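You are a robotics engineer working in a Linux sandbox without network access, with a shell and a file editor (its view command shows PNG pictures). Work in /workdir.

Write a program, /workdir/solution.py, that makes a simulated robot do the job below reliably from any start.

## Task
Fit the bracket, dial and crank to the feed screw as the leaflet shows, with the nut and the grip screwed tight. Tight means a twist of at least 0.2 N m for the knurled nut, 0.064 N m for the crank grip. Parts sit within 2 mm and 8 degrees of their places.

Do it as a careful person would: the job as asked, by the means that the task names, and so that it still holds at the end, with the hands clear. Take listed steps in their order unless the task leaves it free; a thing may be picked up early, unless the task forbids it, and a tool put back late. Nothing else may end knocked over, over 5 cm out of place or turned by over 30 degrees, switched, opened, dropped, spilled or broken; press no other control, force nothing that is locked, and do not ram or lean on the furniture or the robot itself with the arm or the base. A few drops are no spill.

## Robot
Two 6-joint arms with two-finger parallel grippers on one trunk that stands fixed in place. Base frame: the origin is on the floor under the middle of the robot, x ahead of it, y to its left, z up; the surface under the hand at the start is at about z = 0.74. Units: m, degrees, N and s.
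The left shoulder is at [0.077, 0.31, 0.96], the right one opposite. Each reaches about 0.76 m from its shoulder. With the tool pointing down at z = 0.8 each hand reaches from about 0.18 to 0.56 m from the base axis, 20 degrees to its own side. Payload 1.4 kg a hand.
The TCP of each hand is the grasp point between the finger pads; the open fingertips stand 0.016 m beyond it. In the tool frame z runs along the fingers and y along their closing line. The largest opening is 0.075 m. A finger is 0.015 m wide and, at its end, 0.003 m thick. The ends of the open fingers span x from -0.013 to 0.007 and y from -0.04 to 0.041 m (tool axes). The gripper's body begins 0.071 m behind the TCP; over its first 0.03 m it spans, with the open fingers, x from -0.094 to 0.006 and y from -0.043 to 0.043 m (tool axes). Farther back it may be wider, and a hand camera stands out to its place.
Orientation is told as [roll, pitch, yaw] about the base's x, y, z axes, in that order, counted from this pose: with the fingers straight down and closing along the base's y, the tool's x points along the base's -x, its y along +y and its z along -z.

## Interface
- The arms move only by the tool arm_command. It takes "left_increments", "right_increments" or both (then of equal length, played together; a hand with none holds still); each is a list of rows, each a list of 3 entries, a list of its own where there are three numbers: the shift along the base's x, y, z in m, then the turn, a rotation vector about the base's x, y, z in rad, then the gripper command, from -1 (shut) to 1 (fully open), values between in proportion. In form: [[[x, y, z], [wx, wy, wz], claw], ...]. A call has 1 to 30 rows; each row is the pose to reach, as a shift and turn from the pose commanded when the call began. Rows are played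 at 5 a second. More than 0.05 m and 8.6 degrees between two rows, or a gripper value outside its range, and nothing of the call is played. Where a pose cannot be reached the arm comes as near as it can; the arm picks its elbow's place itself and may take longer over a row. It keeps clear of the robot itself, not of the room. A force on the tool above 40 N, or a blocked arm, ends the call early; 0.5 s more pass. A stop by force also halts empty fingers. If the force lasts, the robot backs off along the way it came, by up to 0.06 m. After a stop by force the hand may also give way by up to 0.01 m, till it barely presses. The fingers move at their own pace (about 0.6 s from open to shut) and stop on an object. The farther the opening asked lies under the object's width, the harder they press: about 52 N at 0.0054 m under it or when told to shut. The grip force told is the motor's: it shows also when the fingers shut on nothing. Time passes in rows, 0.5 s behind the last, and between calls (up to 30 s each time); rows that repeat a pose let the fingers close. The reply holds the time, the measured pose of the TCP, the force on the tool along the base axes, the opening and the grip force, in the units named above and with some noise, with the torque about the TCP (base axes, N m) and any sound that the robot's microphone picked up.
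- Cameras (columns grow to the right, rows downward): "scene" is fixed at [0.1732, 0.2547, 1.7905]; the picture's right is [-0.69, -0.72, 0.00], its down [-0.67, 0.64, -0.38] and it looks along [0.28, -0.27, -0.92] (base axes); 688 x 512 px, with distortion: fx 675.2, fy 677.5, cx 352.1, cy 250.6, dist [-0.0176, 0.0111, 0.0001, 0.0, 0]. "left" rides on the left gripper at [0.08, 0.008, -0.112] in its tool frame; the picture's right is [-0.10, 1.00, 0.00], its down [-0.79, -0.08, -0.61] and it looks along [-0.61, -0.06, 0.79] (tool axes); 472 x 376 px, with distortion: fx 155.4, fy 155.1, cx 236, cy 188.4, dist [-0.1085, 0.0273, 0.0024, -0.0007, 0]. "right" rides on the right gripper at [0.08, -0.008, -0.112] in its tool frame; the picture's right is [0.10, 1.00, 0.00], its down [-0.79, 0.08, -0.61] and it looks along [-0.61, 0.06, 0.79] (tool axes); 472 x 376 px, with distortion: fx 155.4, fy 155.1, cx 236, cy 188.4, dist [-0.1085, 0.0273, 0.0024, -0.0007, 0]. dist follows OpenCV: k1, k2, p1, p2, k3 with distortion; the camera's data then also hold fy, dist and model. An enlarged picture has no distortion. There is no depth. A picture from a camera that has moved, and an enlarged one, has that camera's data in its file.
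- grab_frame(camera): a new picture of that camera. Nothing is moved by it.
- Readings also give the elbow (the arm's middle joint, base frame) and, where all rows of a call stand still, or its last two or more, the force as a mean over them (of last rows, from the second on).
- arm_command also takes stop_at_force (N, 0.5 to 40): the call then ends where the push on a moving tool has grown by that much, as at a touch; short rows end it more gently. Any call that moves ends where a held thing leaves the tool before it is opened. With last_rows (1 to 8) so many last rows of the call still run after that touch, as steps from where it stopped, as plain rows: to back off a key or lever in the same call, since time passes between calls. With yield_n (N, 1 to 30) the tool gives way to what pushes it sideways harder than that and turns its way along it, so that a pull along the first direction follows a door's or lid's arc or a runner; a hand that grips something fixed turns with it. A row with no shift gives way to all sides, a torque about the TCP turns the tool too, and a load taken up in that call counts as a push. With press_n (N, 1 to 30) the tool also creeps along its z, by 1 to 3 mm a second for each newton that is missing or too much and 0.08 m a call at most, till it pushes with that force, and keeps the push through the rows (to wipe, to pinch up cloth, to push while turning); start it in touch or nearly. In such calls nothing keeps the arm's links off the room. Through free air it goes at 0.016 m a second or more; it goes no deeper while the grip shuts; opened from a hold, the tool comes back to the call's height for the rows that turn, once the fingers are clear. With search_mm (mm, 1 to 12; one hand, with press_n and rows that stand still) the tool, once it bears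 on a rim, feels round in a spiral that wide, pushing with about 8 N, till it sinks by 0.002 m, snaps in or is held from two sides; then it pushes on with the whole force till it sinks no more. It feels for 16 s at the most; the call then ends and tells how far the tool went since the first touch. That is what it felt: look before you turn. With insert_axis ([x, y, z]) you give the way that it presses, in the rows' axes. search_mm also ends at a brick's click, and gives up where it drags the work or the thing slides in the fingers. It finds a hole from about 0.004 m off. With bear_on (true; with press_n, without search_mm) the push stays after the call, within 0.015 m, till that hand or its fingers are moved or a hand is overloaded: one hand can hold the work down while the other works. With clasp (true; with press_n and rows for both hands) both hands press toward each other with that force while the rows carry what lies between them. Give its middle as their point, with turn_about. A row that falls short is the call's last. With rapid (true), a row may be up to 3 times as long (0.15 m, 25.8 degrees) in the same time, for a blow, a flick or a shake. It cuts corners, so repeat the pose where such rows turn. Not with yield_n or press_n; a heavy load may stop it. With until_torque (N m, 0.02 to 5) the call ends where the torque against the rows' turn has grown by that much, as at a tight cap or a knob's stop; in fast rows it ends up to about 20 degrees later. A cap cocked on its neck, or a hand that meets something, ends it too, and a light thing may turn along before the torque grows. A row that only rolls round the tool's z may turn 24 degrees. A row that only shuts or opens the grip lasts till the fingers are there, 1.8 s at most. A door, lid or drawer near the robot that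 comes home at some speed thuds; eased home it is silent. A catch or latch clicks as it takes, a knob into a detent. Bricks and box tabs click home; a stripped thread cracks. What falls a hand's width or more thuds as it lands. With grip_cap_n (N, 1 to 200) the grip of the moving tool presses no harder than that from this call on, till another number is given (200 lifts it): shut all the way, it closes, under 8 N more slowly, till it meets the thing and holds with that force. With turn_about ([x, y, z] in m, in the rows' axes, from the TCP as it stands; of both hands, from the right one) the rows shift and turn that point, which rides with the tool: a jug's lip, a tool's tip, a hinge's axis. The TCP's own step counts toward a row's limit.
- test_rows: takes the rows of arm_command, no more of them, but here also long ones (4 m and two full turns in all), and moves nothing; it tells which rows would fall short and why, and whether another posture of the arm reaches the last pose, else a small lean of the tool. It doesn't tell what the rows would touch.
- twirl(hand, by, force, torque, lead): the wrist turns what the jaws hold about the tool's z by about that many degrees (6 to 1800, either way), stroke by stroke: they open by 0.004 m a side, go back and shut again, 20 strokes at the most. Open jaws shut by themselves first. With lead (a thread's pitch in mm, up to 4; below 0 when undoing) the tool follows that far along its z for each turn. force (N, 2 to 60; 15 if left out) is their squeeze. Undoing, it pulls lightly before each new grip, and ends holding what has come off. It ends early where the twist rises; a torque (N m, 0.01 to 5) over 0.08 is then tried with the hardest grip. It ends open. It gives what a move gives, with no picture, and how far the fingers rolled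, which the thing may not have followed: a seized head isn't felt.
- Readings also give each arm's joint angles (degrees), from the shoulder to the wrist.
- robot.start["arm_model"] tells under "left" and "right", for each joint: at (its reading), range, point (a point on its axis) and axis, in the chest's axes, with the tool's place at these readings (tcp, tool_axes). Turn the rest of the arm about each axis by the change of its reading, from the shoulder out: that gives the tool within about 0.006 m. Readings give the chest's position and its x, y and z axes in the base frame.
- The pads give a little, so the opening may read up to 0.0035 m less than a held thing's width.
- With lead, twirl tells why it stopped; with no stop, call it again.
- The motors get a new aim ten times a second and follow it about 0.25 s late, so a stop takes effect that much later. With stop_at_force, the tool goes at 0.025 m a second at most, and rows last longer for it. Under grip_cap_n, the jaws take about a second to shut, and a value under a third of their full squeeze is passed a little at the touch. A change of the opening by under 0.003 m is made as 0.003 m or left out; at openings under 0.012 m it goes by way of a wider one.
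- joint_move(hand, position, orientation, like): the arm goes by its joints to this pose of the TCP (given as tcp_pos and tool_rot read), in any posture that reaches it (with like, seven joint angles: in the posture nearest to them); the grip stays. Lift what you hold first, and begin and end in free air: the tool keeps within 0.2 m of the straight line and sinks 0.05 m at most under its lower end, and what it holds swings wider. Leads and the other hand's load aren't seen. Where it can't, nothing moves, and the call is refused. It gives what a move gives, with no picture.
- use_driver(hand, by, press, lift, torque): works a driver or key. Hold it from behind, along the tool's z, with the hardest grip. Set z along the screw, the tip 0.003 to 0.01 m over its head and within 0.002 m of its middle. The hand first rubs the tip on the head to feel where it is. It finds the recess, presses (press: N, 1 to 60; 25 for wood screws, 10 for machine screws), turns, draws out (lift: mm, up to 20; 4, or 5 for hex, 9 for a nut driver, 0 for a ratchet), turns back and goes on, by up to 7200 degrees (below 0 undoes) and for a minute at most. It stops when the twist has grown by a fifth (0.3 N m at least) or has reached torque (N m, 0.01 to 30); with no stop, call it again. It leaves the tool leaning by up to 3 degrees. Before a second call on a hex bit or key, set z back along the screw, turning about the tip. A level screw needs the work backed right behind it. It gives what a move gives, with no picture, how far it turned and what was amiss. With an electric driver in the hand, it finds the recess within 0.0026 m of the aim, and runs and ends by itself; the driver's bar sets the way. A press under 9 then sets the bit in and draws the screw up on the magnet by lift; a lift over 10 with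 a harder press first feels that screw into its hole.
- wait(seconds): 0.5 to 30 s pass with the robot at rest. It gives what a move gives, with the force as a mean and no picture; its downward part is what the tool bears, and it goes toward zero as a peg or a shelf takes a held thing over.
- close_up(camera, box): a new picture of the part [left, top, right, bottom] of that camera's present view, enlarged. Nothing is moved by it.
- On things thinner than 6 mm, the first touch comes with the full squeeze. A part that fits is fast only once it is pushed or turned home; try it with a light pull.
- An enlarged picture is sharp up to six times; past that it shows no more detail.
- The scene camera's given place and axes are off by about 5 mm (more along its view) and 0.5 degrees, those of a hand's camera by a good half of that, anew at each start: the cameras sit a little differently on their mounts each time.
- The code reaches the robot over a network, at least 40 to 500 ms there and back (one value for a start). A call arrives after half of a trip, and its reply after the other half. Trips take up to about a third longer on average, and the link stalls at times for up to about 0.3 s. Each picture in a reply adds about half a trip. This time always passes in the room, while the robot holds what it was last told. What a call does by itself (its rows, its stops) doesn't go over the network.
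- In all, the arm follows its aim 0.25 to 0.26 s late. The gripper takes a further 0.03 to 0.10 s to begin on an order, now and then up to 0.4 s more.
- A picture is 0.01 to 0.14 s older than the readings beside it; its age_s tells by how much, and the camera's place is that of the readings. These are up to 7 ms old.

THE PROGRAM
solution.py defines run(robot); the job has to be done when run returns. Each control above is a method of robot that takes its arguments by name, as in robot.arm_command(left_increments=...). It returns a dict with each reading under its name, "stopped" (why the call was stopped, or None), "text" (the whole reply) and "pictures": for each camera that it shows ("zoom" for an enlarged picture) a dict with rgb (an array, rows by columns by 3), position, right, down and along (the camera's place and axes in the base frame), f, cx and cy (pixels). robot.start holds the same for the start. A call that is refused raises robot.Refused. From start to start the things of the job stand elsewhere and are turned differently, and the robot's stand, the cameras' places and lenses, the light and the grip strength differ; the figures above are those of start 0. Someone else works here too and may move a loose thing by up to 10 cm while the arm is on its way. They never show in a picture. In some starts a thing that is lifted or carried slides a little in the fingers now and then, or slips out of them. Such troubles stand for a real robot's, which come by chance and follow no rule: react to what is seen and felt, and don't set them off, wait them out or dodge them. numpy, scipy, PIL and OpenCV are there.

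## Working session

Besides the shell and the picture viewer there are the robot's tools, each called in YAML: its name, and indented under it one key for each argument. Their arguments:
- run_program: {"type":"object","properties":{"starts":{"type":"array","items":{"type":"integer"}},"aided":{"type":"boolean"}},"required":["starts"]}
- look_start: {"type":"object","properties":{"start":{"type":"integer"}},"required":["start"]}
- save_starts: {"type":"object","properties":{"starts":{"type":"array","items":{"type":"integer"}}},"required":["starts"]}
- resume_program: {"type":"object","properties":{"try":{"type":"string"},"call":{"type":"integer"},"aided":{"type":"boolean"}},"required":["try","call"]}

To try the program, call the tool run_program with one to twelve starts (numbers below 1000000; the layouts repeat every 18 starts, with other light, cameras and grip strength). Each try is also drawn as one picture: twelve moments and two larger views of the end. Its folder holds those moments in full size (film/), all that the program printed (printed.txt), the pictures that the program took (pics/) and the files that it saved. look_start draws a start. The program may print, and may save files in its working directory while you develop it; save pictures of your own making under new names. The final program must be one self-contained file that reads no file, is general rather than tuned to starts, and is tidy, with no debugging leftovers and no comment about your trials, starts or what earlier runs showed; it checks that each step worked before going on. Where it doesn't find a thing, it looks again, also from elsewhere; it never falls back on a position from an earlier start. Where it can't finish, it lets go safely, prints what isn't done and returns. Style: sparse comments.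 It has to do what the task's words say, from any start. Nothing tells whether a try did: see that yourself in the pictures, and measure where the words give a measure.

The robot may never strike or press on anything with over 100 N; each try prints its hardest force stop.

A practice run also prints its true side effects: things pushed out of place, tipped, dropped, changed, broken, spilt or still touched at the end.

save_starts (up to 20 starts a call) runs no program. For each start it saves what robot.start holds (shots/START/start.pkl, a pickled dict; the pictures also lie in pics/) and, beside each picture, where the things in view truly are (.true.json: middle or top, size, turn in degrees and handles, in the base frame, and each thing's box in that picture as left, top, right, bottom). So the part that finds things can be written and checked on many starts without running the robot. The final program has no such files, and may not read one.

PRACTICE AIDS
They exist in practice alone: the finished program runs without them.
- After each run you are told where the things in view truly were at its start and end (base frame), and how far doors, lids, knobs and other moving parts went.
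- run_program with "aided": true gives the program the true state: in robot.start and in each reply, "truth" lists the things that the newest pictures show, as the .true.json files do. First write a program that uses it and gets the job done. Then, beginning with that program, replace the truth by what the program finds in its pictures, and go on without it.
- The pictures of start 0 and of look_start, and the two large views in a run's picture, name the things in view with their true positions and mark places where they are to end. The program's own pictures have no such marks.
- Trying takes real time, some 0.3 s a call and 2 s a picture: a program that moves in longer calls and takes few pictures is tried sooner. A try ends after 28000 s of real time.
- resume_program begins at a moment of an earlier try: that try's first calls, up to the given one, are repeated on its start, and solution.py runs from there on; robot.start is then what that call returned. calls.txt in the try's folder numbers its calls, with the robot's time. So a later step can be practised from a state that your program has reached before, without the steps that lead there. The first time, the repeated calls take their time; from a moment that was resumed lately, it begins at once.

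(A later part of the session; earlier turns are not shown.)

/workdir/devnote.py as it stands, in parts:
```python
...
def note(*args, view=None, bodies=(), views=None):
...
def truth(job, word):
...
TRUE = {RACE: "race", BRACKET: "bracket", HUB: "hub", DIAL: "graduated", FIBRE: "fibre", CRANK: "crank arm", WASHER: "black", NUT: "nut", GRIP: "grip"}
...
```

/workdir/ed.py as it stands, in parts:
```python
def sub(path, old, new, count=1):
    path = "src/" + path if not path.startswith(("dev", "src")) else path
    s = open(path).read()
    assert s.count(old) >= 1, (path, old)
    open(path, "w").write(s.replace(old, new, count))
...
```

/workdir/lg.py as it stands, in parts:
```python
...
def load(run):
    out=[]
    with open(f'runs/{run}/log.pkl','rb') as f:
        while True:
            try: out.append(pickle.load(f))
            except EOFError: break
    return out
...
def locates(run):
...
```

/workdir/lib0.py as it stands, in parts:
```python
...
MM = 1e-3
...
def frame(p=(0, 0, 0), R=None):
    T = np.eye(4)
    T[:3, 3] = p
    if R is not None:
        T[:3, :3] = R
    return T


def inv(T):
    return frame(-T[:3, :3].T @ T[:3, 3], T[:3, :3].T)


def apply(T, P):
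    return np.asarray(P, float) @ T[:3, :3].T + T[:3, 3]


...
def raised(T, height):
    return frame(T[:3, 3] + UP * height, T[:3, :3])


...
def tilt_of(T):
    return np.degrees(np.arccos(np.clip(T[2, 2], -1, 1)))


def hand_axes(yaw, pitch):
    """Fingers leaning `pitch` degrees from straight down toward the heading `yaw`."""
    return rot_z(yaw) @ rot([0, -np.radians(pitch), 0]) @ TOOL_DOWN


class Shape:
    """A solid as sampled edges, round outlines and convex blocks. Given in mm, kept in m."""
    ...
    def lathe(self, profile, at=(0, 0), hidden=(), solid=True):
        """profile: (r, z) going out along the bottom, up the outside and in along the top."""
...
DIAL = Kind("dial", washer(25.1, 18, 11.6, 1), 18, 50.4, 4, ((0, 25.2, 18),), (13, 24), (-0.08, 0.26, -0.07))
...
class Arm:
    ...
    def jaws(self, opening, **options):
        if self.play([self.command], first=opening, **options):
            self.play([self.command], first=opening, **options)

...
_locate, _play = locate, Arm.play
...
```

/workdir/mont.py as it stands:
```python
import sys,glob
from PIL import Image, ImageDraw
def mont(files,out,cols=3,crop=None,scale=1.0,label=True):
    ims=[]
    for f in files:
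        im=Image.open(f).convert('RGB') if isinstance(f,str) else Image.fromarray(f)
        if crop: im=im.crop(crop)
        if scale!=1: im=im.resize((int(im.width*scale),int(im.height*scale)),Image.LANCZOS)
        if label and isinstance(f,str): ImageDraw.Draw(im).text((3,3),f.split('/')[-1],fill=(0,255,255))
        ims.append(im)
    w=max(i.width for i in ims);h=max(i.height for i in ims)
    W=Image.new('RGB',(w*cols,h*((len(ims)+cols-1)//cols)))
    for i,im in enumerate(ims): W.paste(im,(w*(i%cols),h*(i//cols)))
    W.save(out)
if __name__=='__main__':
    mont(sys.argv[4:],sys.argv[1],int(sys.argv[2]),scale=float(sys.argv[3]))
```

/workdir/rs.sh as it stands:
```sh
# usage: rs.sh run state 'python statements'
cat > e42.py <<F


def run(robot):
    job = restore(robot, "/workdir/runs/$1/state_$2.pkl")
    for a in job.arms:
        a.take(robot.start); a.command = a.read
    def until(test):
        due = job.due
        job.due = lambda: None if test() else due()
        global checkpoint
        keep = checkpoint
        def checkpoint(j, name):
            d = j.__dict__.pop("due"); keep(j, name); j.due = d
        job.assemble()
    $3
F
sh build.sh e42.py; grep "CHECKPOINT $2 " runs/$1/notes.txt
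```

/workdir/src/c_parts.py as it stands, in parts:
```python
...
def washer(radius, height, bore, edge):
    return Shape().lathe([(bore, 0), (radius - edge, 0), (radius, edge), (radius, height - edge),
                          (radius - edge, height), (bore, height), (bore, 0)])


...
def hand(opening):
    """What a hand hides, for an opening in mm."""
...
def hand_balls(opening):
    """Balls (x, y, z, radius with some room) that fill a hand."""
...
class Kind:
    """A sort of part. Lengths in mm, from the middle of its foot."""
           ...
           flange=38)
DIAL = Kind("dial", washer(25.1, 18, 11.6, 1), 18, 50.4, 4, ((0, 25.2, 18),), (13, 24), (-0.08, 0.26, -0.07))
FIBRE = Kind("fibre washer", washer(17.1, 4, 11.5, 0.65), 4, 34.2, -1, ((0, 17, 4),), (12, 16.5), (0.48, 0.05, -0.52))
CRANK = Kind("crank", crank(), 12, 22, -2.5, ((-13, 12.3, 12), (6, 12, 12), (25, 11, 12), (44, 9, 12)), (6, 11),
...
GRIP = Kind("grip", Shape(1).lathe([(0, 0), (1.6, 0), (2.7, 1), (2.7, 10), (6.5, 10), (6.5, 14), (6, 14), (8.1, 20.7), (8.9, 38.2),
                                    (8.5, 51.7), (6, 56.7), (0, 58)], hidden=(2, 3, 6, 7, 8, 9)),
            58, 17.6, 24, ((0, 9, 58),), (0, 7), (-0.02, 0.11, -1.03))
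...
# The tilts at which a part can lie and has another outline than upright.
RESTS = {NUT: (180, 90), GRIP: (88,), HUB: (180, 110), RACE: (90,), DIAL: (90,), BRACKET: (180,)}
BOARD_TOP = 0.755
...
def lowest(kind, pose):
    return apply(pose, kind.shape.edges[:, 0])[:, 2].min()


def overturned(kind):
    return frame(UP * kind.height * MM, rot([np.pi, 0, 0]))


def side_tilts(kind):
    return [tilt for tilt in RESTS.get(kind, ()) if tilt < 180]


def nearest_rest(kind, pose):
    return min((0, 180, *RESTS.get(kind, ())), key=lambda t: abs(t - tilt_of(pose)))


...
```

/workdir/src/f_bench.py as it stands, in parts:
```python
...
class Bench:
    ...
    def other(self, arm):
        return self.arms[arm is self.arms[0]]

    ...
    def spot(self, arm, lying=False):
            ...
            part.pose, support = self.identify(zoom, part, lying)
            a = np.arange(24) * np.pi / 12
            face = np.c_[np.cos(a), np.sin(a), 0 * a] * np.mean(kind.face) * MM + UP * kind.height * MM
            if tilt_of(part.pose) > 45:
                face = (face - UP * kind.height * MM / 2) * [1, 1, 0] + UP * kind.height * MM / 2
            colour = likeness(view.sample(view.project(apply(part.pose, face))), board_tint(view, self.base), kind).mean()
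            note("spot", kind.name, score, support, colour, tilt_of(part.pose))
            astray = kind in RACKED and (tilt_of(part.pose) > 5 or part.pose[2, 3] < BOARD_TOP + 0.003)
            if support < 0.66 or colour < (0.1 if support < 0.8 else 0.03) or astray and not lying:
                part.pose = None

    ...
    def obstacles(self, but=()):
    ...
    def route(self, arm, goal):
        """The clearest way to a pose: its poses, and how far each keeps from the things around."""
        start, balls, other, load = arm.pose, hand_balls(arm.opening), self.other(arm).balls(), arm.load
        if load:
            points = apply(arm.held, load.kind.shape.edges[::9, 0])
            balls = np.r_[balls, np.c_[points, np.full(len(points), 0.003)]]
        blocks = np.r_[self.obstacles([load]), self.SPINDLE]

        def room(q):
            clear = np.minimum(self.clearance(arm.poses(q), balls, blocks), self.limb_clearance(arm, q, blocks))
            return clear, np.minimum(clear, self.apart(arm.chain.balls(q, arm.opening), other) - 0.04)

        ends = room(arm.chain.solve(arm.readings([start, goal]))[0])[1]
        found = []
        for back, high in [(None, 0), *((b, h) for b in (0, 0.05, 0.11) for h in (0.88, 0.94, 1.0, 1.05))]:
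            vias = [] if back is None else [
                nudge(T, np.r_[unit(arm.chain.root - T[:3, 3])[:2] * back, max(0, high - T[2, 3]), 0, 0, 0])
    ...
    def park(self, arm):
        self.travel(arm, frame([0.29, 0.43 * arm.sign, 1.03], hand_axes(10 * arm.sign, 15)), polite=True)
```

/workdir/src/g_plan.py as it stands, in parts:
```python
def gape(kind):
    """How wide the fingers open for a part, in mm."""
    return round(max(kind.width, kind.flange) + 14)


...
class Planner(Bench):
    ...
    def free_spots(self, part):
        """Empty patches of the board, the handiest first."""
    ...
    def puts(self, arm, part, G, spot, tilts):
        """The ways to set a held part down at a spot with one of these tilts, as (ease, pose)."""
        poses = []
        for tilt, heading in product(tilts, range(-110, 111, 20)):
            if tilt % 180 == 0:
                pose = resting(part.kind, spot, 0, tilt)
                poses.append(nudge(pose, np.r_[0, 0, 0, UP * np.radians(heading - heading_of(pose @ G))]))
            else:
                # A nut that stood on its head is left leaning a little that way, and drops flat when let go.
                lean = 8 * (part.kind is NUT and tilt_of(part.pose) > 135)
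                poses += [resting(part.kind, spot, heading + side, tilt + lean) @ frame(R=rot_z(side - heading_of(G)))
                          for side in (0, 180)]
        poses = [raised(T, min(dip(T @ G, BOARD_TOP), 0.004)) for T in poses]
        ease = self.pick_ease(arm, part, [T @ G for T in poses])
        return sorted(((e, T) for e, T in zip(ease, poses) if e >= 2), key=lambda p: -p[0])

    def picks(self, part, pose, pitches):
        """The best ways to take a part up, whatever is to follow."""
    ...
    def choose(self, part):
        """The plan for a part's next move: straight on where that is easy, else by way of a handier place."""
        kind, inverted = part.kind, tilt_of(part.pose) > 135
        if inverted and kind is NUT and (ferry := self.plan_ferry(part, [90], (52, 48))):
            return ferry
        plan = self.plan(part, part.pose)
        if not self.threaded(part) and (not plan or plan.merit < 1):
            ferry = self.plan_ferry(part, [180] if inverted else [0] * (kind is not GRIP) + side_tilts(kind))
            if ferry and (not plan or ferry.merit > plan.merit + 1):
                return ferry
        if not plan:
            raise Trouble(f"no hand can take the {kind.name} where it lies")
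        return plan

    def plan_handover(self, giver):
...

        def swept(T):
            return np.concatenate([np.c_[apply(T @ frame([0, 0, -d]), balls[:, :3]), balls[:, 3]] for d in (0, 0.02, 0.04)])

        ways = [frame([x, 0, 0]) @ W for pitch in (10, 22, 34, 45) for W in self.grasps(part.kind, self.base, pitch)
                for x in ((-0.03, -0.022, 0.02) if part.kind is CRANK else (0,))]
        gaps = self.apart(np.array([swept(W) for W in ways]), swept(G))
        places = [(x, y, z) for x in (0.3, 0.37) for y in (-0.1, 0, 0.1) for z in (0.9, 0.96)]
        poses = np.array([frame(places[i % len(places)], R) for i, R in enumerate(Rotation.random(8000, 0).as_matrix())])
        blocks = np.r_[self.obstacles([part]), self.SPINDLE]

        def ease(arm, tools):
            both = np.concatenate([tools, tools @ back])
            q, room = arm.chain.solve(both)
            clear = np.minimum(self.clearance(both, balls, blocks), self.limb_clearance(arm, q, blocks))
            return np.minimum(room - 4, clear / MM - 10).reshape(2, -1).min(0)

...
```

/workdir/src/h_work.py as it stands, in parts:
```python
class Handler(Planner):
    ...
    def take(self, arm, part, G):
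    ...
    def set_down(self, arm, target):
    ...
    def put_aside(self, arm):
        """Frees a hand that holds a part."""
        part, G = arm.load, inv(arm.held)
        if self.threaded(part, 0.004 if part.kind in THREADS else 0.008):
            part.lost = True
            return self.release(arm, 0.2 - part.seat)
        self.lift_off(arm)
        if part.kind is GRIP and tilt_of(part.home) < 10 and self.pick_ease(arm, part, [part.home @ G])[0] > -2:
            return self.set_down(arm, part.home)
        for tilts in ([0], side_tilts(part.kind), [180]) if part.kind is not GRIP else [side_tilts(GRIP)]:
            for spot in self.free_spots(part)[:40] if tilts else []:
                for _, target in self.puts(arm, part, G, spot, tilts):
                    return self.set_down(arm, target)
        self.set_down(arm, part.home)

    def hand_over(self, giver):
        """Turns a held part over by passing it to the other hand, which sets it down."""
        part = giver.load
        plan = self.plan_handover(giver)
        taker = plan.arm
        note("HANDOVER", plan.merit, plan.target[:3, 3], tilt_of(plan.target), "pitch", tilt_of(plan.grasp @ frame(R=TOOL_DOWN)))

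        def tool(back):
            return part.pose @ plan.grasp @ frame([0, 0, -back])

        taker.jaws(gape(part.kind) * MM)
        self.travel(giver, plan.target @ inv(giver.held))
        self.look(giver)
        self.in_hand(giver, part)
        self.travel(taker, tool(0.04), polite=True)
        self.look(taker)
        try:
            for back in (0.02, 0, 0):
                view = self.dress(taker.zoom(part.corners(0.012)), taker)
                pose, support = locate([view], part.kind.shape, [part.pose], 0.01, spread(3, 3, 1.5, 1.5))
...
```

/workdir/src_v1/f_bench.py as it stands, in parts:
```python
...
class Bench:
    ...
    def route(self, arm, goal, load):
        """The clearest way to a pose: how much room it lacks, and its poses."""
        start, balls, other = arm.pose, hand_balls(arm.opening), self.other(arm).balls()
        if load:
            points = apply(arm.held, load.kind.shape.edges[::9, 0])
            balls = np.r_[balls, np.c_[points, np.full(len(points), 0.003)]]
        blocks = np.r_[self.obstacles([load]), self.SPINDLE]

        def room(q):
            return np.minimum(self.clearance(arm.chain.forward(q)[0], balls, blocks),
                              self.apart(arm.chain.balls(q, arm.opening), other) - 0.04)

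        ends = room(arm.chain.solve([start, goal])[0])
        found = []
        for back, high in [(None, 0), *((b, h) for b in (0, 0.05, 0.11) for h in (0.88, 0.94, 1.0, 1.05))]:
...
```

View /workdir/runs/057_start111/film.png

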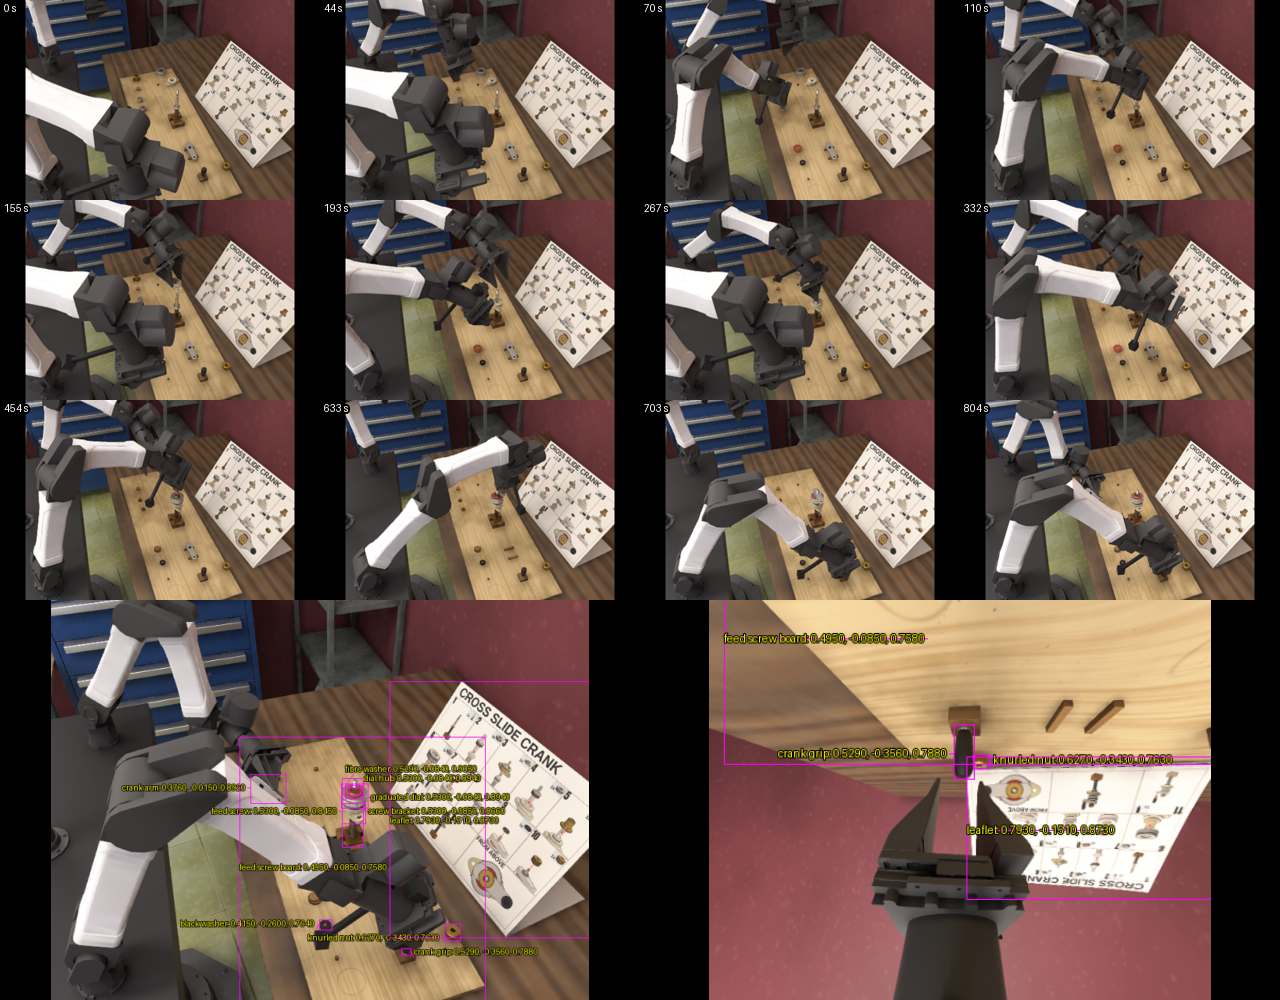

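```bash
cd /workdir && grep "PLAN\|TROUBLE\|SABOT\|HANDOV\|offered\|STOPPED\|moved\|width\|held\|travel\|look" runs/057_start111/notes.txt | cut -c1-150 | sed -n '61,100p'; python mont.py m.png 4 0.5 runs/057_start111/dbg/00[2359].jpg runs/057_start111/dbg/010.jpg runs/057_start111/dbg/02[679].jpg
```

```text
14s travel left [529.9 -94.1 951.1] [96.1 15.5 15.5]
14s look left 0.744 [0.5 -0.9 0.0 0.1 -0.0 -0.0] #64
15s held 0.656 [-1.1 0.0 2.2 0.2 -0.0 -0.0] at [-0.9 0.3 152.8] 0.230 #65
15s held 0.625 [1.0 1.3 1.7 0.2 0.0 -0.0] at [0.3 1.4 154.1] 0.375 #66
15s width 22.1 24.1
18s HANDOVER 7.883 [370.0 0.0 900.0] 70.5 pitch 10.000
18s travel left [376.6 -13.0 897.2] [21.9 21.9 58.8]
18s look left 0.748 [0.1 -0.6 0.6 -0.1 0.6 0.0] #67
19s held 0.753 [0.7 -0.8 0.3 -0.2 0.0 -0.4] at [-158.3 84.9 140.4] 69.7 #68
19s travel right [356.5 -64.2 902.2] [14.6 -2.9 -2.9]
19s TROUBLE Trouble the right arm has no clear way
19s TROUBLE Trouble the left arm can't reach where it has to go
20s TROUBLE Trouble the left arm can't reach where it has to go
20s TROUBLE Trouble the left arm can't reach where it has to go
21s TROUBLE Trouble the left arm can't reach where it has to go
21s TROUBLE Trouble the left arm can't reach where it has to go
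22s TROUBLE Trouble the left arm can't reach where it has to go
```

View /workdir/m.png

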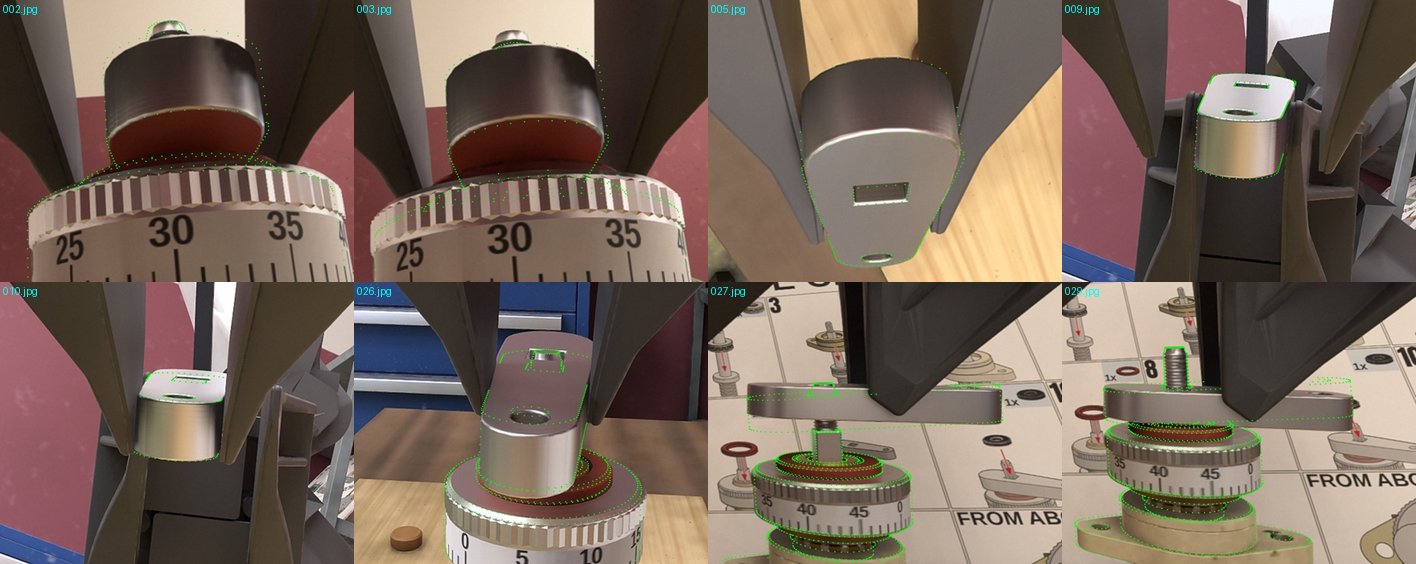

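```bash
cd /workdir && python - <<'E'
from ed import *
f='src/f_bench.py'
sub(f,"        blocks = np.r_[self.obstacles([load]), self.SPINDLE]\n\n        def room(q)","        blocks = np.r_[self.obstacles([a.load for a in self.arms]), self.SPINDLE]\n\n        def room(q)")
sub(f,'''        start, balls, other, load = arm.pose, hand_balls(arm.opening), self.other(arm).balls(), arm.load
        if load:
            points = apply(arm.held, load.kind.shape.edges[::9, 0])
            balls = np.r_[balls, np.c_[points, np.full(len(points), 0.003)]]
''','''        start, balls, other = arm.pose, hand_balls(arm.opening), self.other(arm).balls()
        if arm.load:
            points = apply(arm.held, arm.load.kind.shape.edges[::9, 0])
            balls = np.r_[balls, np.c_[points, np.full(len(points), 0.003)]]
''')
f='src/g_plan.py'
sub(f,'''        """The ways to set a held part down at a spot with one of these tilts, as (ease, pose)."""
        poses = []
        for tilt, heading in product(tilts, range(-110, 111, 20)):
            if tilt % 180 == 0:
''','''        """The ways to set a held part down at a spot with one of these tilts (None for any), as (ease, pose)."""
        poses = []
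        for tilt, heading in product(tilts, range(-110, 111, 20)):
            if tilt is None:
                pose = frame(spot, hand_axes(heading, 45)) @ inv(G)
                poses.append(raised(pose, BOARD_TOP - lowest(part.kind, pose)))
            elif tilt % 180 == 0:
''')
sub(f,"Rotation.random(8000, 0)","Rotation.random(8000, part.tries)")
f='src/h_work.py'
sub(f,'''        for tilts in ([0], side_tilts(part.kind), [180]) if part.kind is not GRIP else [side_tilts(GRIP)]:
            for spot in self.free_spots(part)[:40] if tilts else []:
                for _, target in self.puts(arm, part, G, spot, tilts):
                    return self.set_down(arm, target)
''','''        for tilt, spot in product([*stable_tilts(part.kind), None], self.free_spots(part)[:40]):
            for _, target in self.puts(arm, part, G, spot, [tilt]):
                return self.set_down(arm, target)
''')
sub(f,'''        taker.jaws(gape(part.kind) * MM)
''','''        self.park(taker)
        taker.jaws(gape(part.kind) * MM)
''')
sub('src/c_parts.py','''def nearest_rest(''','''def stable_tilts(kind):
    """The tilts at which a part can be left on the board, the best first."""
    return side_tilts(kind) if kind is GRIP else [0, *side_tilts(kind), 180]


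def nearest_rest(''')
sub('src/g_plan.py',"[180] if inverted else [0] * (kind is not GRIP) + side_tilts(kind))","[t for t in stable_tilts(kind) if (t == 180) == inverted])")
E
cat >> devnote.py <<'E'


def upset(job, part, tilt=180):
    """Dev only: leaves a part on its head or side, by way of the other hand."""
    global stable_tilts
    plan = job.picks(part, part.pose, (45,))[0]
    job.take(plan.arm, part, plan.grasp)
    keep, grasps = stable_tilts, job.grasps
    stable_tilts = lambda kind: [tilt]
    job.grasps = lambda kind, pose, pitch, anyhow=False: grasps(kind, pose @ overturned(kind) if pose is job.base else pose, pitch, anyhow)
    try:
        job.hand_over(plan.arm) if tilt == 180 else job.put_aside(plan.arm)
    finally:
        stable_tilts = keep; del job.grasps
    note("UPSET", part.kind.name); truth(job, TRUE[part.kind])
    part.lost = True
E
sh rs.sh 053_start111 p1_1 'MAXT[0] = 8
    for i in (1, 3, 4): upset(job, job.parts[i])
    until(lambda: job.parts[4].fitted)'
```

```text
8s CHECKPOINT p1_1 call 96 t 122.7
```

resume_program:
  try: "053_start111"
  call: 96
  aided: true

```text
start 111: the program ran to its end; ended at 891 s after 531 calls; force stops 0; side effects: none; picture: runs/058_start111/film.png
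truly, at the start (base frame, m): thrust race middle [0.415, 0.025, 0.766], turned -90.0 degrees; thrust race middle [0.415, 0.085, 0.766], turned -90.0 degrees; screw bracket middle [0.596, 0.159, 0.765], turned 15.0 degrees; dial hub middle [0.435, 0.239, 0.768], turned -86.0 degrees; graduated dial middle [0.569, 0.253, 0.764], turned 137.0 degrees; fibre washer middle [0.415, -0.195, 0.764], turned -90.0 degrees; crank arm middle [0.53, -0.249, 0.768], turned -90.0 degrees; black washer middle [0.415, -0.26, 0.764], turned -90.0 degrees; knurled nut middle [0.627, -0.343, 0.763], turned -45.0 degrees; crank grip middle [0.53, -0.355, 0.788], turned -90.0 degrees
truly, at the end (base frame, m): thrust race middle [0.53, -0.085, 0.851], turned -100.0 degrees; thrust race middle [0.53, -0.085, 0.876], turned -119.0 degrees; screw bracket middle [0.53, -0.085, 0.866], turned 90.0 degrees; dial hub middle [0.53, -0.085, 0.894], turned 7.0 degrees; graduated dial middle [0.53, -0.084, 0.894], turned 110.0 degrees; fibre washer middle [0.415, -0.195, 0.764], turned -90.0 degrees; crank arm middle [0.53, -0.249, 0.768], turned -90.0 degrees; black washer middle [0.415, -0.26, 0.764], turned -90.0 degrees; knurled nut middle [0.627, -0.343, 0.763], turned -45.0 degrees; crank grip middle [0.53, -0.355, 0.788], turned -90.0 degrees; feed screw middle [0.53, -0.085, 0.845], turned -90.0 degrees; feed screw board middle [0.495, -0.085, 0.758], turned -90.0 degrees; leaflet middle [0.793, -0.151, 0.873], turned -83.0 degrees
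```

```bash
cd /workdir; grep -A1 "UPSET\|set down\|TROUBLE" runs/058_start111/notes.txt | grep "TRUE\|TROU\|set down" | cut -c1-130; grep "PLAN\|TROUBLE\|HANDOV\|offered\|STOPPED\|spot\|width" runs/058_start111/notes.txt | cut -c1-110; grep "TRUE" runs/058_start111/notes.txt | tail -2
```

```text
14s set down [0.5 -0.0 0.9 0.3 0.6 -0.6]
14s    TRUE screw bracket [-140.0 -36.0 10.0] foot/top [0.0 20.0] tilt 180 yaw -132.0
22s set down [-0.1 0.9 0.6 -0.7 0.4 -0.5]
23s    TRUE dial hub [-139.0 208.0 13.0] foot/top [0.0 26.0] tilt 180 yaw 62.0
31s set down [-0.5 -0.0 0.8 0.0 0.8 -0.6]
31s    TRUE graduated dial [-141.0 70.0 9.0] foot/top [0.0 18.0] tilt 180 yaw 169.0
41s set down [0.3 0.0 0.7 0.2 1.3 -0.3]
57s set down [0.5 0.2 1.1 -0.5 1.1 0.3]
73s set down [0.7 -0.8 1.3 -0.1 -0.6 -0.1]
1s width 43.8 24.0
13s HANDOVER 16.6 [370.0 100.0 900.0] 105.9 pitch 170.0
13s offered 0.973 [1.1 2.7 -0.6 -0.4 -0.0 -0.1] #8
13s offered 0.878 [0.6 -0.1 0.4 0.2 0.0 0.3] #9
13s offered 0.886 [-0.3 -0.0 0.5 0.1 -0.0 0.4] #10
13s width 45.4 20.6
14s width 21.1 23.3
21s HANDOVER 17.9 [300.0 100.0 960.0] 101.0 pitch 146.0
22s offered 0.834 [0.3 0.7 -0.4 0.2 -0.1 -0.0] #22
22s offered 0.926 [0.6 0.0 0.2 -0.0 -0.0 -0.4] #23
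22s offered 0.910 [0.9 -0.5 0.2 0.1 -0.0 0.0] #24
22s width 37.1 21.3
23s width 49.6 23.8
30s HANDOVER 19.0 [370.0 0.0 900.0] 109.2 pitch 170.0
30s offered 0.957 [-1.7 0.2 -0.8 -0.1 -0.2 -0.8] #36
31s offered 0.930 [-0.2 0.1 -0.1 -0.1 -0.0 -0.1] #37
31s offered 0.933 [0.3 -0.7 -0.0 0.2 -0.1 -0.1] #38
31s width 49.6 22.7
32s spot bracket 0.434 0.921 0.952 179.2
32s PLAN bracket  right 9.996 pitch 145.0 28.7
32s width 45.4 21.8
40s HANDOVER 14.2 [370.0 100.0 960.0] 114.5 pitch 45.0
40s offered 0.846 [0.5 -1.6 0.4 -0.1 -0.5 -0.2] #54
40s offered 0.866 [0.2 0.5 -0.4 0.0 -0.1 -0.1] #55
40s offered 0.841 [-0.0 -0.1 -0.0 0.0 -0.2 0.1] #56
40s width 43.5 24.4
41s PLAN bracket  right 10.7 pitch 52.0 29.9
42s width 44.2 20.6
45s PLAN thrust race  right 11.7 pitch 45.0 60.0
46s width 25.0 21.6
49s spot hub 0.319 0.924 0.420 180.0
49s PLAN hub  left 9.971 pitch 145.0 -30.0
49s width 37.1 21.9
56s HANDOVER 18.7 [370.0 -100.0 960.0] 110.1 pitch 45.0
57s offered 0.898 [-0.6 -0.6 -0.6 -0.2 -0.1 0.2] #104
57s offered 0.888 [0.4 -0.0 0.4 -0.0 -0.0 0.1] #105
57s offered 0.860 [0.1 -0.0 0.4 -0.0 -0.0 0.1] #106
57s width 21.4 23.6
58s PLAN hub  right 11.9 pitch 45.0 30.0
58s width 21.4 22.8
60s spot dial 0.943 0.580 0.859 0.006
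60s spot dial 0.451 0.408 0.610 89.9
61s spot dial 0.421 0.363 0.590 90.0
61s spot dial 0.402 0.396 0.613 90.1
61s spot dial 0.326 0.363 0.595 90.0
62s spot dial 0.226 0.378 0.611 90.1
62s spot dial 0.208 0.549 0.851 180.0
62s spot dial 0.873 0.537 0.655 180.0
62s spot dial 0.454 0.363 0.662 90.0
63s spot dial 0.440 0.298 0.629 90.1
63s spot dial 0.410 0.344 0.479 90.7
63s spot dial 0.348 0.366 0.626 90.1
63s spot dial 0.254 0.378 0.605 90.2
64s spot dial 0.879 0.665 0.928 180.0
64s PLAN dial  right 9.984 pitch 145.0 40.0
64s width 49.6 23.7
72s HANDOVER 18.2 [300.0 100.0 960.0] 105.9 pitch 45.0
72s offered 0.910 [-0.2 -1.1 1.0 -0.3 0.2 0.4] #166
72s offered 0.946 [0.1 -0.1 -0.1 -0.0 0.0 0.1] #167
72s offered 0.960 [0.1 -0.1 -0.6 0.1 -0.1 -0.1] #168
72s width 49.6 24.2
73s PLAN dial  left 9.566 pitch 52.0 -30.0
73s width 49.6 24.9
75s    TRUE graduated dial [0.0 1.0 140.0] foot/top [131.0 149.0] tilt 0 yaw 110.0
76s    TRUE graduated dial [0.0 1.0 139.0] foot/top [130.0 148.0] tilt 0 yaw 110.0
```

```bash
cd /workdir && grep -n "measure dial" runs/058_start111/notes.txt | cut -c1-130 | awk 'NR<=5 || /180/' | head -24; sed -n 66,100p src/e_scan.py
```

```text
84:23s measure dial 0 (0.791) [39.6 338.1 -0.0] 0.017 0.000 #30
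117:31s measure dial 180 (0.688) [-140.1 71.4 18.0] 180.0 55.8 #42
450:60s measure dial 0 (0.580) [-139.9 69.9 -0.0] 0.006 -0.000 #128
451:60s measure dial 90 (0.322) [-151.0 71.6 25.1] 90.0 0.425 #129
453:60s measure dial 0 (0.344) [165.2 99.6 -15.0] 0.003 0.000 #130
468:62s measure dial 0 (0.549) [-141.1 70.2 18.0] 180.0 103.4 #140
474:62s measure dial 0 (0.537) [-140.1 70.5 18.0] 180.0 101.1 #143
494:64s measure dial 0 (0.665) [-139.5 70.3 18.0] 180.0 49.2 #156
501:64s measure dial 180 (0.617) [-140.2 71.9 18.0] 180.0 103.8 #159


def read_scale(view, pose):
    """The dial's pose with the right face up: its ticks, some 50 to the turn, run along the lower edge."""
    a = np.radians(bearing(apply(inv(pose), view.eye)) + np.arange(-60, 60, 0.4))

    def ticks(z):
        rim = np.c_[24.8 * np.cos(a), 24.8 * np.sin(a), 0 * a + z] * MM
        light = np.log(view.sample(view.project(apply(pose, rim))).mean(1) + 8)
        return np.abs(np.exp(1j * np.outer([48, 49, 50], a)) @ ((light - light.mean()) * np.hanning(len(a)))).max()

    return pose @ overturned(DIAL) if ticks(15.8) > ticks(2.2) + 2.3 else pose


def read_boss(view, pose):
    """The nut's pose with the right face up: one face is smooth, the other has a boss."""
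    eye = apply(inv(pose), view.eye)
    top = eye[2] > 9 * MM
    level = 15 if top else 3
    slant = (eye[2] - level * MM) / norm(eye) * (1 if top else -1)
    a, r = np.radians(bearing(eye) + np.arange(-70, 71, 4))[:, None], np.arange(5.7, 10.5, 0.3)
    face = np.stack(np.broadcast_arrays(r * np.cos(a), r * np.sin(a), level), -1) * MM
    light = np.log(view.sample(view.project(apply(pose, face))).mean(2) + 8)
    step = np.median(np.abs(light[:, 3:] - light[:, :-3]).max(1))
    note("boss", top, slant, step)
    wrong = slant > 0.25 and step > 0.13 if top else slant > 0.1 and step < 0.08
    return pose @ raised(overturned(NUT), 3 * MM) if wrong else pose


FACES = {DIAL: read_scale, NUT: read_boss}


def guess_board(views, warmth, step=0.008):
    """The places within reach where a board-sized patch, light and at least this warm in colour, stands out most."""
    xs, ys = np.arange(0, 1.0, step), np.arange(-0.9, 0.9, step)
```

```bash
cd /workdir && python mont.py m.png 3 0.65 runs/058_start111/dbg/{030,042,128,140,143,156}.jpg
```

```text
(no output)
```

View /workdir/m.png

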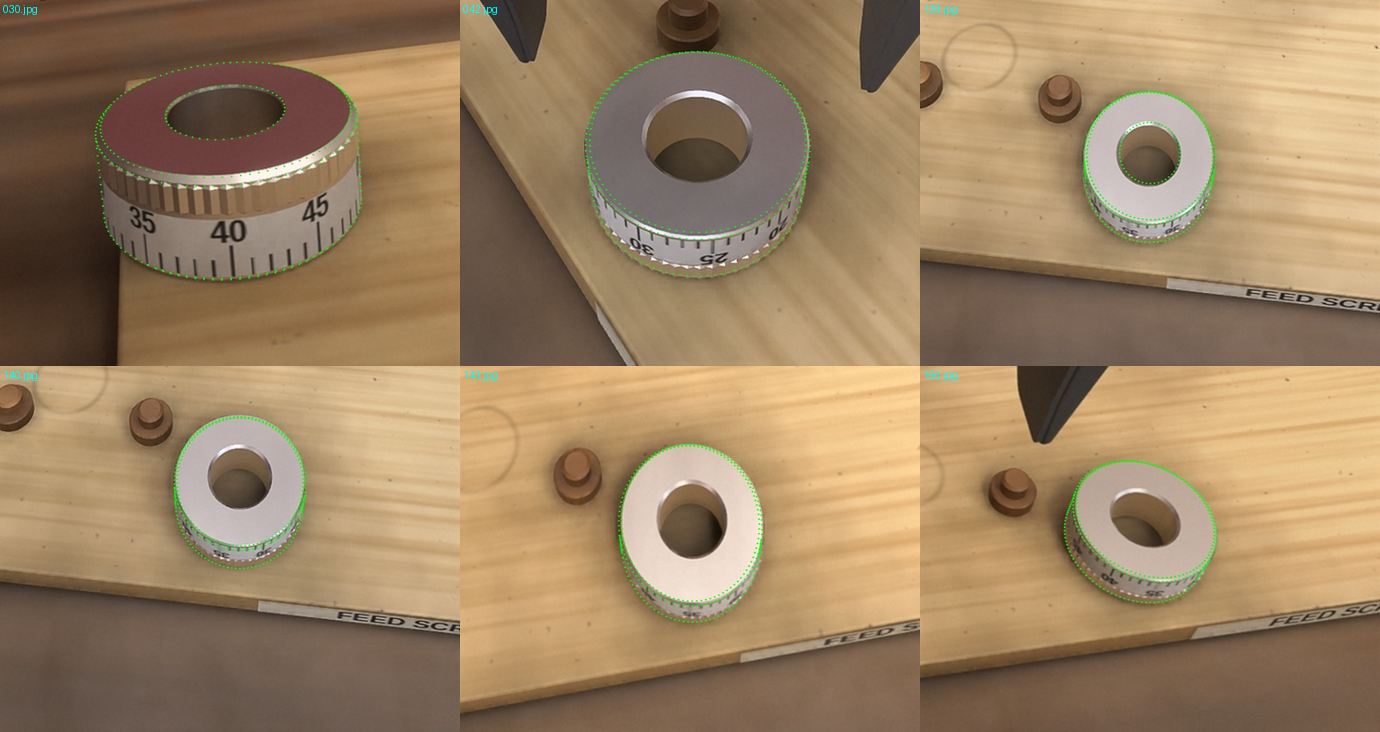

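```bash
cd /workdir && grep -n "def lathe" -A28 src/a_geom.py; cat lg.py
```

```text
129:    def lathe(self, profile, at=(0, 0), hidden=(), solid=True):
130-        """profile: (r, z) going out along the bottom, up the outside and in along the top."""
131-        prof = np.array(profile, float)
132-        d = unit(np.diff(prof, axis=0))
133-        normals = np.c_[d[:, 1], -d[:, 0]]
134-        for i in range(1, len(prof) - 1):
135-            r, z = prof[i]
136-            if i in hidden:
137-                continue
138-            n = max(12, round(2 * np.pi * r / self.step))
139-            a = (np.arange(n) + 0.5) * 2 * np.pi / n
140-            out = np.c_[np.cos(a), np.sin(a), 0 * a]
141-            n1, n2 = (out * m[0] + UP * m[1] for m in normals[i - 1:i + 1])
142-            self._add(out * r + [*at, z], np.cross(UP, out), n1, n2, normals[i - 1] @ normals[i] < 0.9)
143-        ring = np.arange(16) * np.pi / 8
144-        for a, b, m in zip(prof[:-1], prof[1:], normals):
145-            if m[0] > 0.5:
146-                n = max(1, round(norm(b - a) / self.step))
147-                rz = a + (np.arange(n)[:, None] + 0.5) / n * (b - a)
148-                rows = np.c_[np.tile(at, (n, 1)) * MM, rz * MM, np.tile(m, (n, 1))]
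149-                self.cones = np.concatenate([self.cones, rows])
150-                if solid and b[1] - a[1] > 1.2:
151-                    self.block([(at[0] + r * np.cos(t), at[1] + r * np.sin(t), z) for r, z in (a, b) for t in ring])
152-        return self
153-
154-    def prism(self, outline, z0, z1, hole=False, foot=True):
155-        """outline: counter-clockwise. A hole gives its upper rim alone."""
156-        pts = np.array(outline, float)
157-        d = unit(np.roll(pts, -1, 0) - pts)
import pickle, numpy as np, cv2
exec(open('lib0.py').read(), globals())
def load(run):
    out=[]
    with open(f'runs/{run}/log.pkl','rb') as f:
        while True:
            try: out.append(pickle.load(f))
            except EOFError: break
    return out
SH={k.name:k.shape for k in KINDS}|{"BOARD":BOARD,"SCREW":SCREW}
def shp(n): return hand(n) if isinstance(n,(int,np.integer)) else SH.get(n)
def locates(run):
    L=load(run); raw={r[1]:r for r in L if r[0]=='view'}
    for r in L:
        if r[0]!='locate': continue
        _,cnt,fn,vs,name,guesses,reach,spr,others,hinge,least,out=r
        def mk(vs=vs):
            res=[]
            for uid,T,cov in vs:
                _,_,jpg,f,c,dist,read=raw[uid]
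                v=View(dict(rgb=cv2.imdecode(jpg,1),position=read[:3,3],right=read[:3,0],down=read[:3,1],along=read[:3,2],f=f[0],fy=f[1],cx=c[0],cy=c[1],dist=dist))
                v.T=T; v.covers=[(shp(n),P) for n,P in cov if shp(n) is not None]; res.append(v)
            return res
        yield dict(cnt=cnt,fn=fn,views=mk,name=name,guesses=guesses,reach=reach,spread=spr,others=[(shp(n),P) for n,P in others if shp(n) is not None],othern=others,hinge=hinge,least=least,T=out[0],support=out[1],uids=[v[0] for v in vs])
def side_view(v,T,zs,rs):
    """picture laid on the plane through the axis facing the eye"""
    eye=apply(inv(T),v.eye); d=unit(eye*[1,1,0]); s=np.cross(UP,d)
    P=apply(T,(rs[None,:,None]*s+zs[:,None,None]*UP)*MM)
    v.img=v.rgb.astype(np.float32)
    return v.sample(v.project(P)).clip(0,255).astype(np.uint8), np.degrees(np.arctan2(eye[2]-zs.mean()*MM,norm(eye[:2])))
```

```bash
cd /workdir && cat > t61.py <<'E'
from lg import *
new=Shape().lathe([(11.5,3),(11.5,1),(12.5,0),(24.1,0),(25.1,1),(25.1,17),(24.1,18),(11.6,18),(11.6,3)])
new2=Shape().lathe([(11.5,1),(12.4,0),(24.1,0),(25.1,1),(25.1,17),(24.1,18),(11.6,18),(11.6,3)])
for L in locates('058_start111'):
    if L['name']!='dial' or L['support']<.5 or 45<tilt_of(L['T'])<135 and 'measure' in L['fn']: continue
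    vs=L['views']();o=[]
    for sh in (new,new2):
        for T in (L['T'],L['T']@overturned(DIAL)):
            o.append(_locate(vs,sh,[T],0.002,L['spread'],L['others'],L['hinge'],L['least'])[1])
    print(L['cnt'],L['fn'][1],round(tilt_of(L['T'])),f"{L['support']:.2f}",np.round(o,2))
E
python t61.py
```

```text
Traceback (most recent call last):
  File "/workdir/t61.py", line 9, in <module>
    o.append(_locate(vs,sh,[T],0.002,L['spread'],L['others'],L['hinge'],L['least'])[1])
             ^^^^^^^
NameError: name '_locate' is not defined. Did you mean: 'locate'?
```

```bash
cd /workdir && sed -i 's/_locate(/locate(/' t61.py && python t61.py
```

```text
29 approach 0 0.79 [0.8  0.71 0.8  0.67]
30 find_held 0 0.87 [0.87 0.77 0.87 0.83]
31 find_held 2 0.94 [0.93 0.77 0.93 0.9 ]
33 find_held 105 0.95 [0.95 0.85 0.95 0.92]
35 upset 105 0.96 [0.83 0.86 0.92 0.86]
36 upset 105 0.93 [0.8  0.85 0.91 0.85]
37 upset 105 0.93 [0.84 0.84 0.92 0.84]
38 find_held 106 0.98 [0.85 0.9  0.95 0.9 ]
40 find_held 179 0.93 [0.83 0.86 0.91 0.86]
41 set_down 180 0.69 [0.72 0.6  0.77 0.6 ]
127 identify 0 0.58 [0.58 0.65 0.58 0.7 ]
127 identify 0 0.71 [0.72 0.71 0.72 0.71]
139 identify 0 0.55 [0.57 0.63 0.57 0.7 ]
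139 identify 0 0.70 [0.71 0.7  0.71 0.71]
142 identify 0 0.54 [0.52 0.52 0.52 0.62]
142 identify 0 0.54 [0.55 0.53 0.55 0.54]
155 identify 0 0.66 [0.67 0.75 0.67 0.71]
155 identify 0 0.70 [0.7  0.66 0.7  0.66]
158 approach 180 0.62 [0.7  0.58 0.68 0.58]
159 find_held 180 0.91 [0.93 0.88 0.93 0.88]
160 find_held 180 0.89 [0.92 0.84 0.91 0.84]
161 find_held 179 0.87 [0.89 0.81 0.9  0.81]
163 find_held 112 0.81 [0.84 0.76 0.84 0.76]
165 advance 113 0.91 [0.91 0.77 0.91 0.84]
166 advance 113 0.95 [0.94 0.81 0.94 0.89]
167 advance 113 0.96 [0.96 0.84 0.96 0.92]
168 find_held 112 0.96 [0.96 0.86 0.96 0.93]
170 find_held 2 0.94 [0.94 0.82 0.94 0.91]
171 set_down 0 0.84 [0.83 0.67 0.83 0.7 ]
173 approach 0 0.89 [0.88 0.79 0.88 0.83]
174 find_held 0 0.95 [0.95 0.89 0.95 0.93]
175 find_held 2 0.96 [0.96 0.89 0.96 0.93]
178 find_held 3 0.87 [0.88 0.83 0.88 0.86]
180 find_held 0 0.90 [0.9  0.86 0.9  0.89]
182 find_held 0 0.90 [0.9  0.86 0.9  0.89]
184 find_held 0 0.93 [0.93 0.88 0.93 0.9 ]
186 find_held 0 0.86 [0.85 0.81 0.85 0.82]
188 find_standing 0 0.85 [0.85 0.76 0.85 0.78]
```

```bash
cd /workdir && python - <<'E'
from ed import *
f='src/c_parts.py'
sub(f,'''DIAL = Kind("dial", washer(25.1, 18, 11.6, 1), 18, 50.4, 4, ((0, 25.2, 18),), (13, 24), (-0.08, 0.26, -0.07))
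''','''DIAL = Kind("dial", Shape().lathe([(11.5, 1), (12.4, 0), (24.1, 0), (25.1, 1), (25.1, 17), (24.1, 18), (11.6, 18), (11.6, 3)]),
            18, 50.4, 4, ((0, 25.2, 18),), (13, 24), (-0.08, 0.26, -0.07))
''')
sub(f,"DIAL: (90,)","DIAL: (180, 90)")
f='src/f_bench.py'
sub(f,"if support < 0.66 or colour","if support < 0.66 - 0.12 * colour * lying or colour")
E
sh rs.sh 053_start111 p0_1 'MAXT[0] = 24
    sabotage(job, [(RACE, "travel", .5), (BRACKET, "travel", .5), (RACE, "travel", .8), (HUB, "travel", .5), (HUB, "travel", .7), (DIAL, "travel", .6), (DIAL, "travel", .4), (FIBRE, "travel", .7), (CRANK, "travel", .5), (WASHER, "travel", .8), (NUT, "travel", .5), (NUT, "travel", .7)])
    until(lambda: job.parts[8].pose is not None and job.threaded(job.parts[8]) and not any(a.load for a in job.arms))'
```

```text
6s CHECKPOINT p0_1 call 39 t 62.0
```

resume_program:
  try: "053_start111"
  call: 39
  aided: true

```text
start 111: the program crashed; ended at 208 s after 127 calls; force stops 0; side effects: none; picture: runs/059_start111/film.png
truly, at the start (base frame, m): thrust race middle [0.415, 0.025, 0.766], turned -90.0 degrees; thrust race middle [0.415, 0.085, 0.766], turned -90.0 degrees; screw bracket middle [0.596, 0.159, 0.765], turned 15.0 degrees; dial hub middle [0.435, 0.239, 0.768], turned -86.0 degrees; graduated dial middle [0.569, 0.253, 0.764], turned 137.0 degrees; fibre washer middle [0.415, -0.195, 0.764], turned -90.0 degrees; crank arm middle [0.53, -0.249, 0.768], turned -90.0 degrees; black washer middle [0.415, -0.26, 0.764], turned -90.0 degrees; knurled nut middle [0.627, -0.343, 0.763], turned -45.0 degrees; crank grip middle [0.53, -0.355, 0.788], turned -90.0 degrees
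truly, at the end (base frame, m): thrust race middle [0.427, 0.036, 0.766], turned -84.0 degrees; thrust race middle [0.415, 0.085, 0.766], turned -90.0 degrees; screw bracket middle [0.596, 0.159, 0.765], turned 15.0 degrees; dial hub middle [0.435, 0.239, 0.768], turned -86.0 degrees; graduated dial middle [0.569, 0.253, 0.764], turned 137.0 degrees; fibre washer middle [0.415, -0.195, 0.764], turned -90.0 degrees; crank arm middle [0.53, -0.249, 0.768], turned -90.0 degrees; black washer middle [0.415, -0.26, 0.764], turned -90.0 degrees; knurled nut middle [0.627, -0.343, 0.763], turned -45.0 degrees; crank grip middle [0.53, -0.355, 0.788], turned -90.0 degrees; feed screw middle [0.53, -0.085, 0.845], turned -90.0 degrees; feed screw board middle [0.495, -0.085, 0.758], turned -90.0 degrees
Traceback (most recent call last):
  File "solution.py", line 2497, in run
    until(lambda: job.parts[8].pose is not None and job.threaded(job.parts[8]) and not any(a.load for a in job.arms))
    ~~~~~^^^^^^^^^^^^^^^^^^^^^^^^^^^^^^^^^^^^^^^^^^^^^^^^^^^^^^^^^^^^^^^^^^^^^^^^^^^^^^^^^^^^^^^^^^^^^^^^^^^^^^^^^^^^
  File "solution.py", line 2494, in until
    job.assemble()
    ~~~~~~~~~~~~^^
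  File "solution.py", line 2282, in assemble
    raise trouble or Trouble(f"the {part.kind.name} doesn't sit in its place")
  File "solution.py", line 2293, in assemble
    self.advance(part)
    ~~~~~~~~~~~~^^^^^^
  File "solution.py", line 2229, in advance
    plan = self.choose(part)
  File "solution.py", line 1583, in choose
    raise Trouble(f"no hand can take the {kind.name} where it lies")
<run_path>.Trouble: no hand can take the thrust race where it lies
```

```bash
cd /workdir && grep "PLAN\|TROUBLE\|SABOT\|spot\|TRUE\|measure" runs/059_start111/notes.txt | cut -c1-130 | head -24; n=$(grep measure runs/059_start111/notes.txt | sed -n '2p;3p;4p' | sed 's/.*#//'); python mont.py m.png 3 0.6 $(for i in $n; do printf "runs/059_start111/dbg/%03d.jpg " $i; done)
```

```text
1s PLAN thrust race  right 11.9 pitch 45.0 40.0
1s measure thrust race 0 (0.494 0.849 0.940) [-111.0 111.6 7.0] 0.018 0.000 #2
1s SABOTAGE thrust race 8 [-62.9 77.2 226.0]
1s TROUBLE Lost the thrust race has left the fingers
1s    TRUE thrust race [-103.0 121.0 11.0] foot/top [-3.0 25.0] tilt 34 yaw -84.0
2s measure thrust race 0 (0.557) [164.2 90.5 -15.0] 0.001 -0.000 #7
2s measure thrust race 90 (0.450) [161.1 90.8 -2.0] 90.0 3.382 #8
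2s spot thrust race 0.498 0.557 0.762 0.001
2s measure thrust race 0 (0.376) [161.6 110.3 -15.0] 0.001 0.000 #10
2s measure thrust race 90 (0.463) [165.8 113.9 -2.0] 90.0 91.2 #11
2s spot thrust race 0.505 0.463 0.598 90.0
2s measure thrust race 0 (0.393) [161.2 110.1 -15.0] 0.000 -0.000 #12
2s measure thrust race 90 (0.759) [164.1 131.9 -2.0] 89.7 -88.1 #13
2s spot thrust race 0.407 0.759 0.663 89.7
2s TROUBLE Trouble no hand can take the thrust race where it lies
2s    TRUE thrust race [-103.0 121.0 11.0] foot/top [-3.0 25.0] tilt 34 yaw -84.0
2s TROUBLE Trouble no hand can take the thrust race where it lies
2s    TRUE thrust race [-103.0 121.0 11.0] foot/top [-3.0 25.0] tilt 34 yaw -84.0
3s measure thrust race 0 (0.306) [161.8 107.5 -15.0] 0.001 0.000 #16
3s measure thrust race 90 (0.524) [156.8 132.0 -2.0] 89.9 -89.3 #17
3s spot thrust race 0.306 0.524 0.550 89.9
3s measure thrust race 0 (0.351) [162.4 105.5 -15.0] 0.000 0.000 #19
3s measure thrust race 90 (0.538) [152.8 131.6 -2.0] 89.6 -90.7 #20
3s spot thrust race 0.460 0.538 0.651 89.6
```

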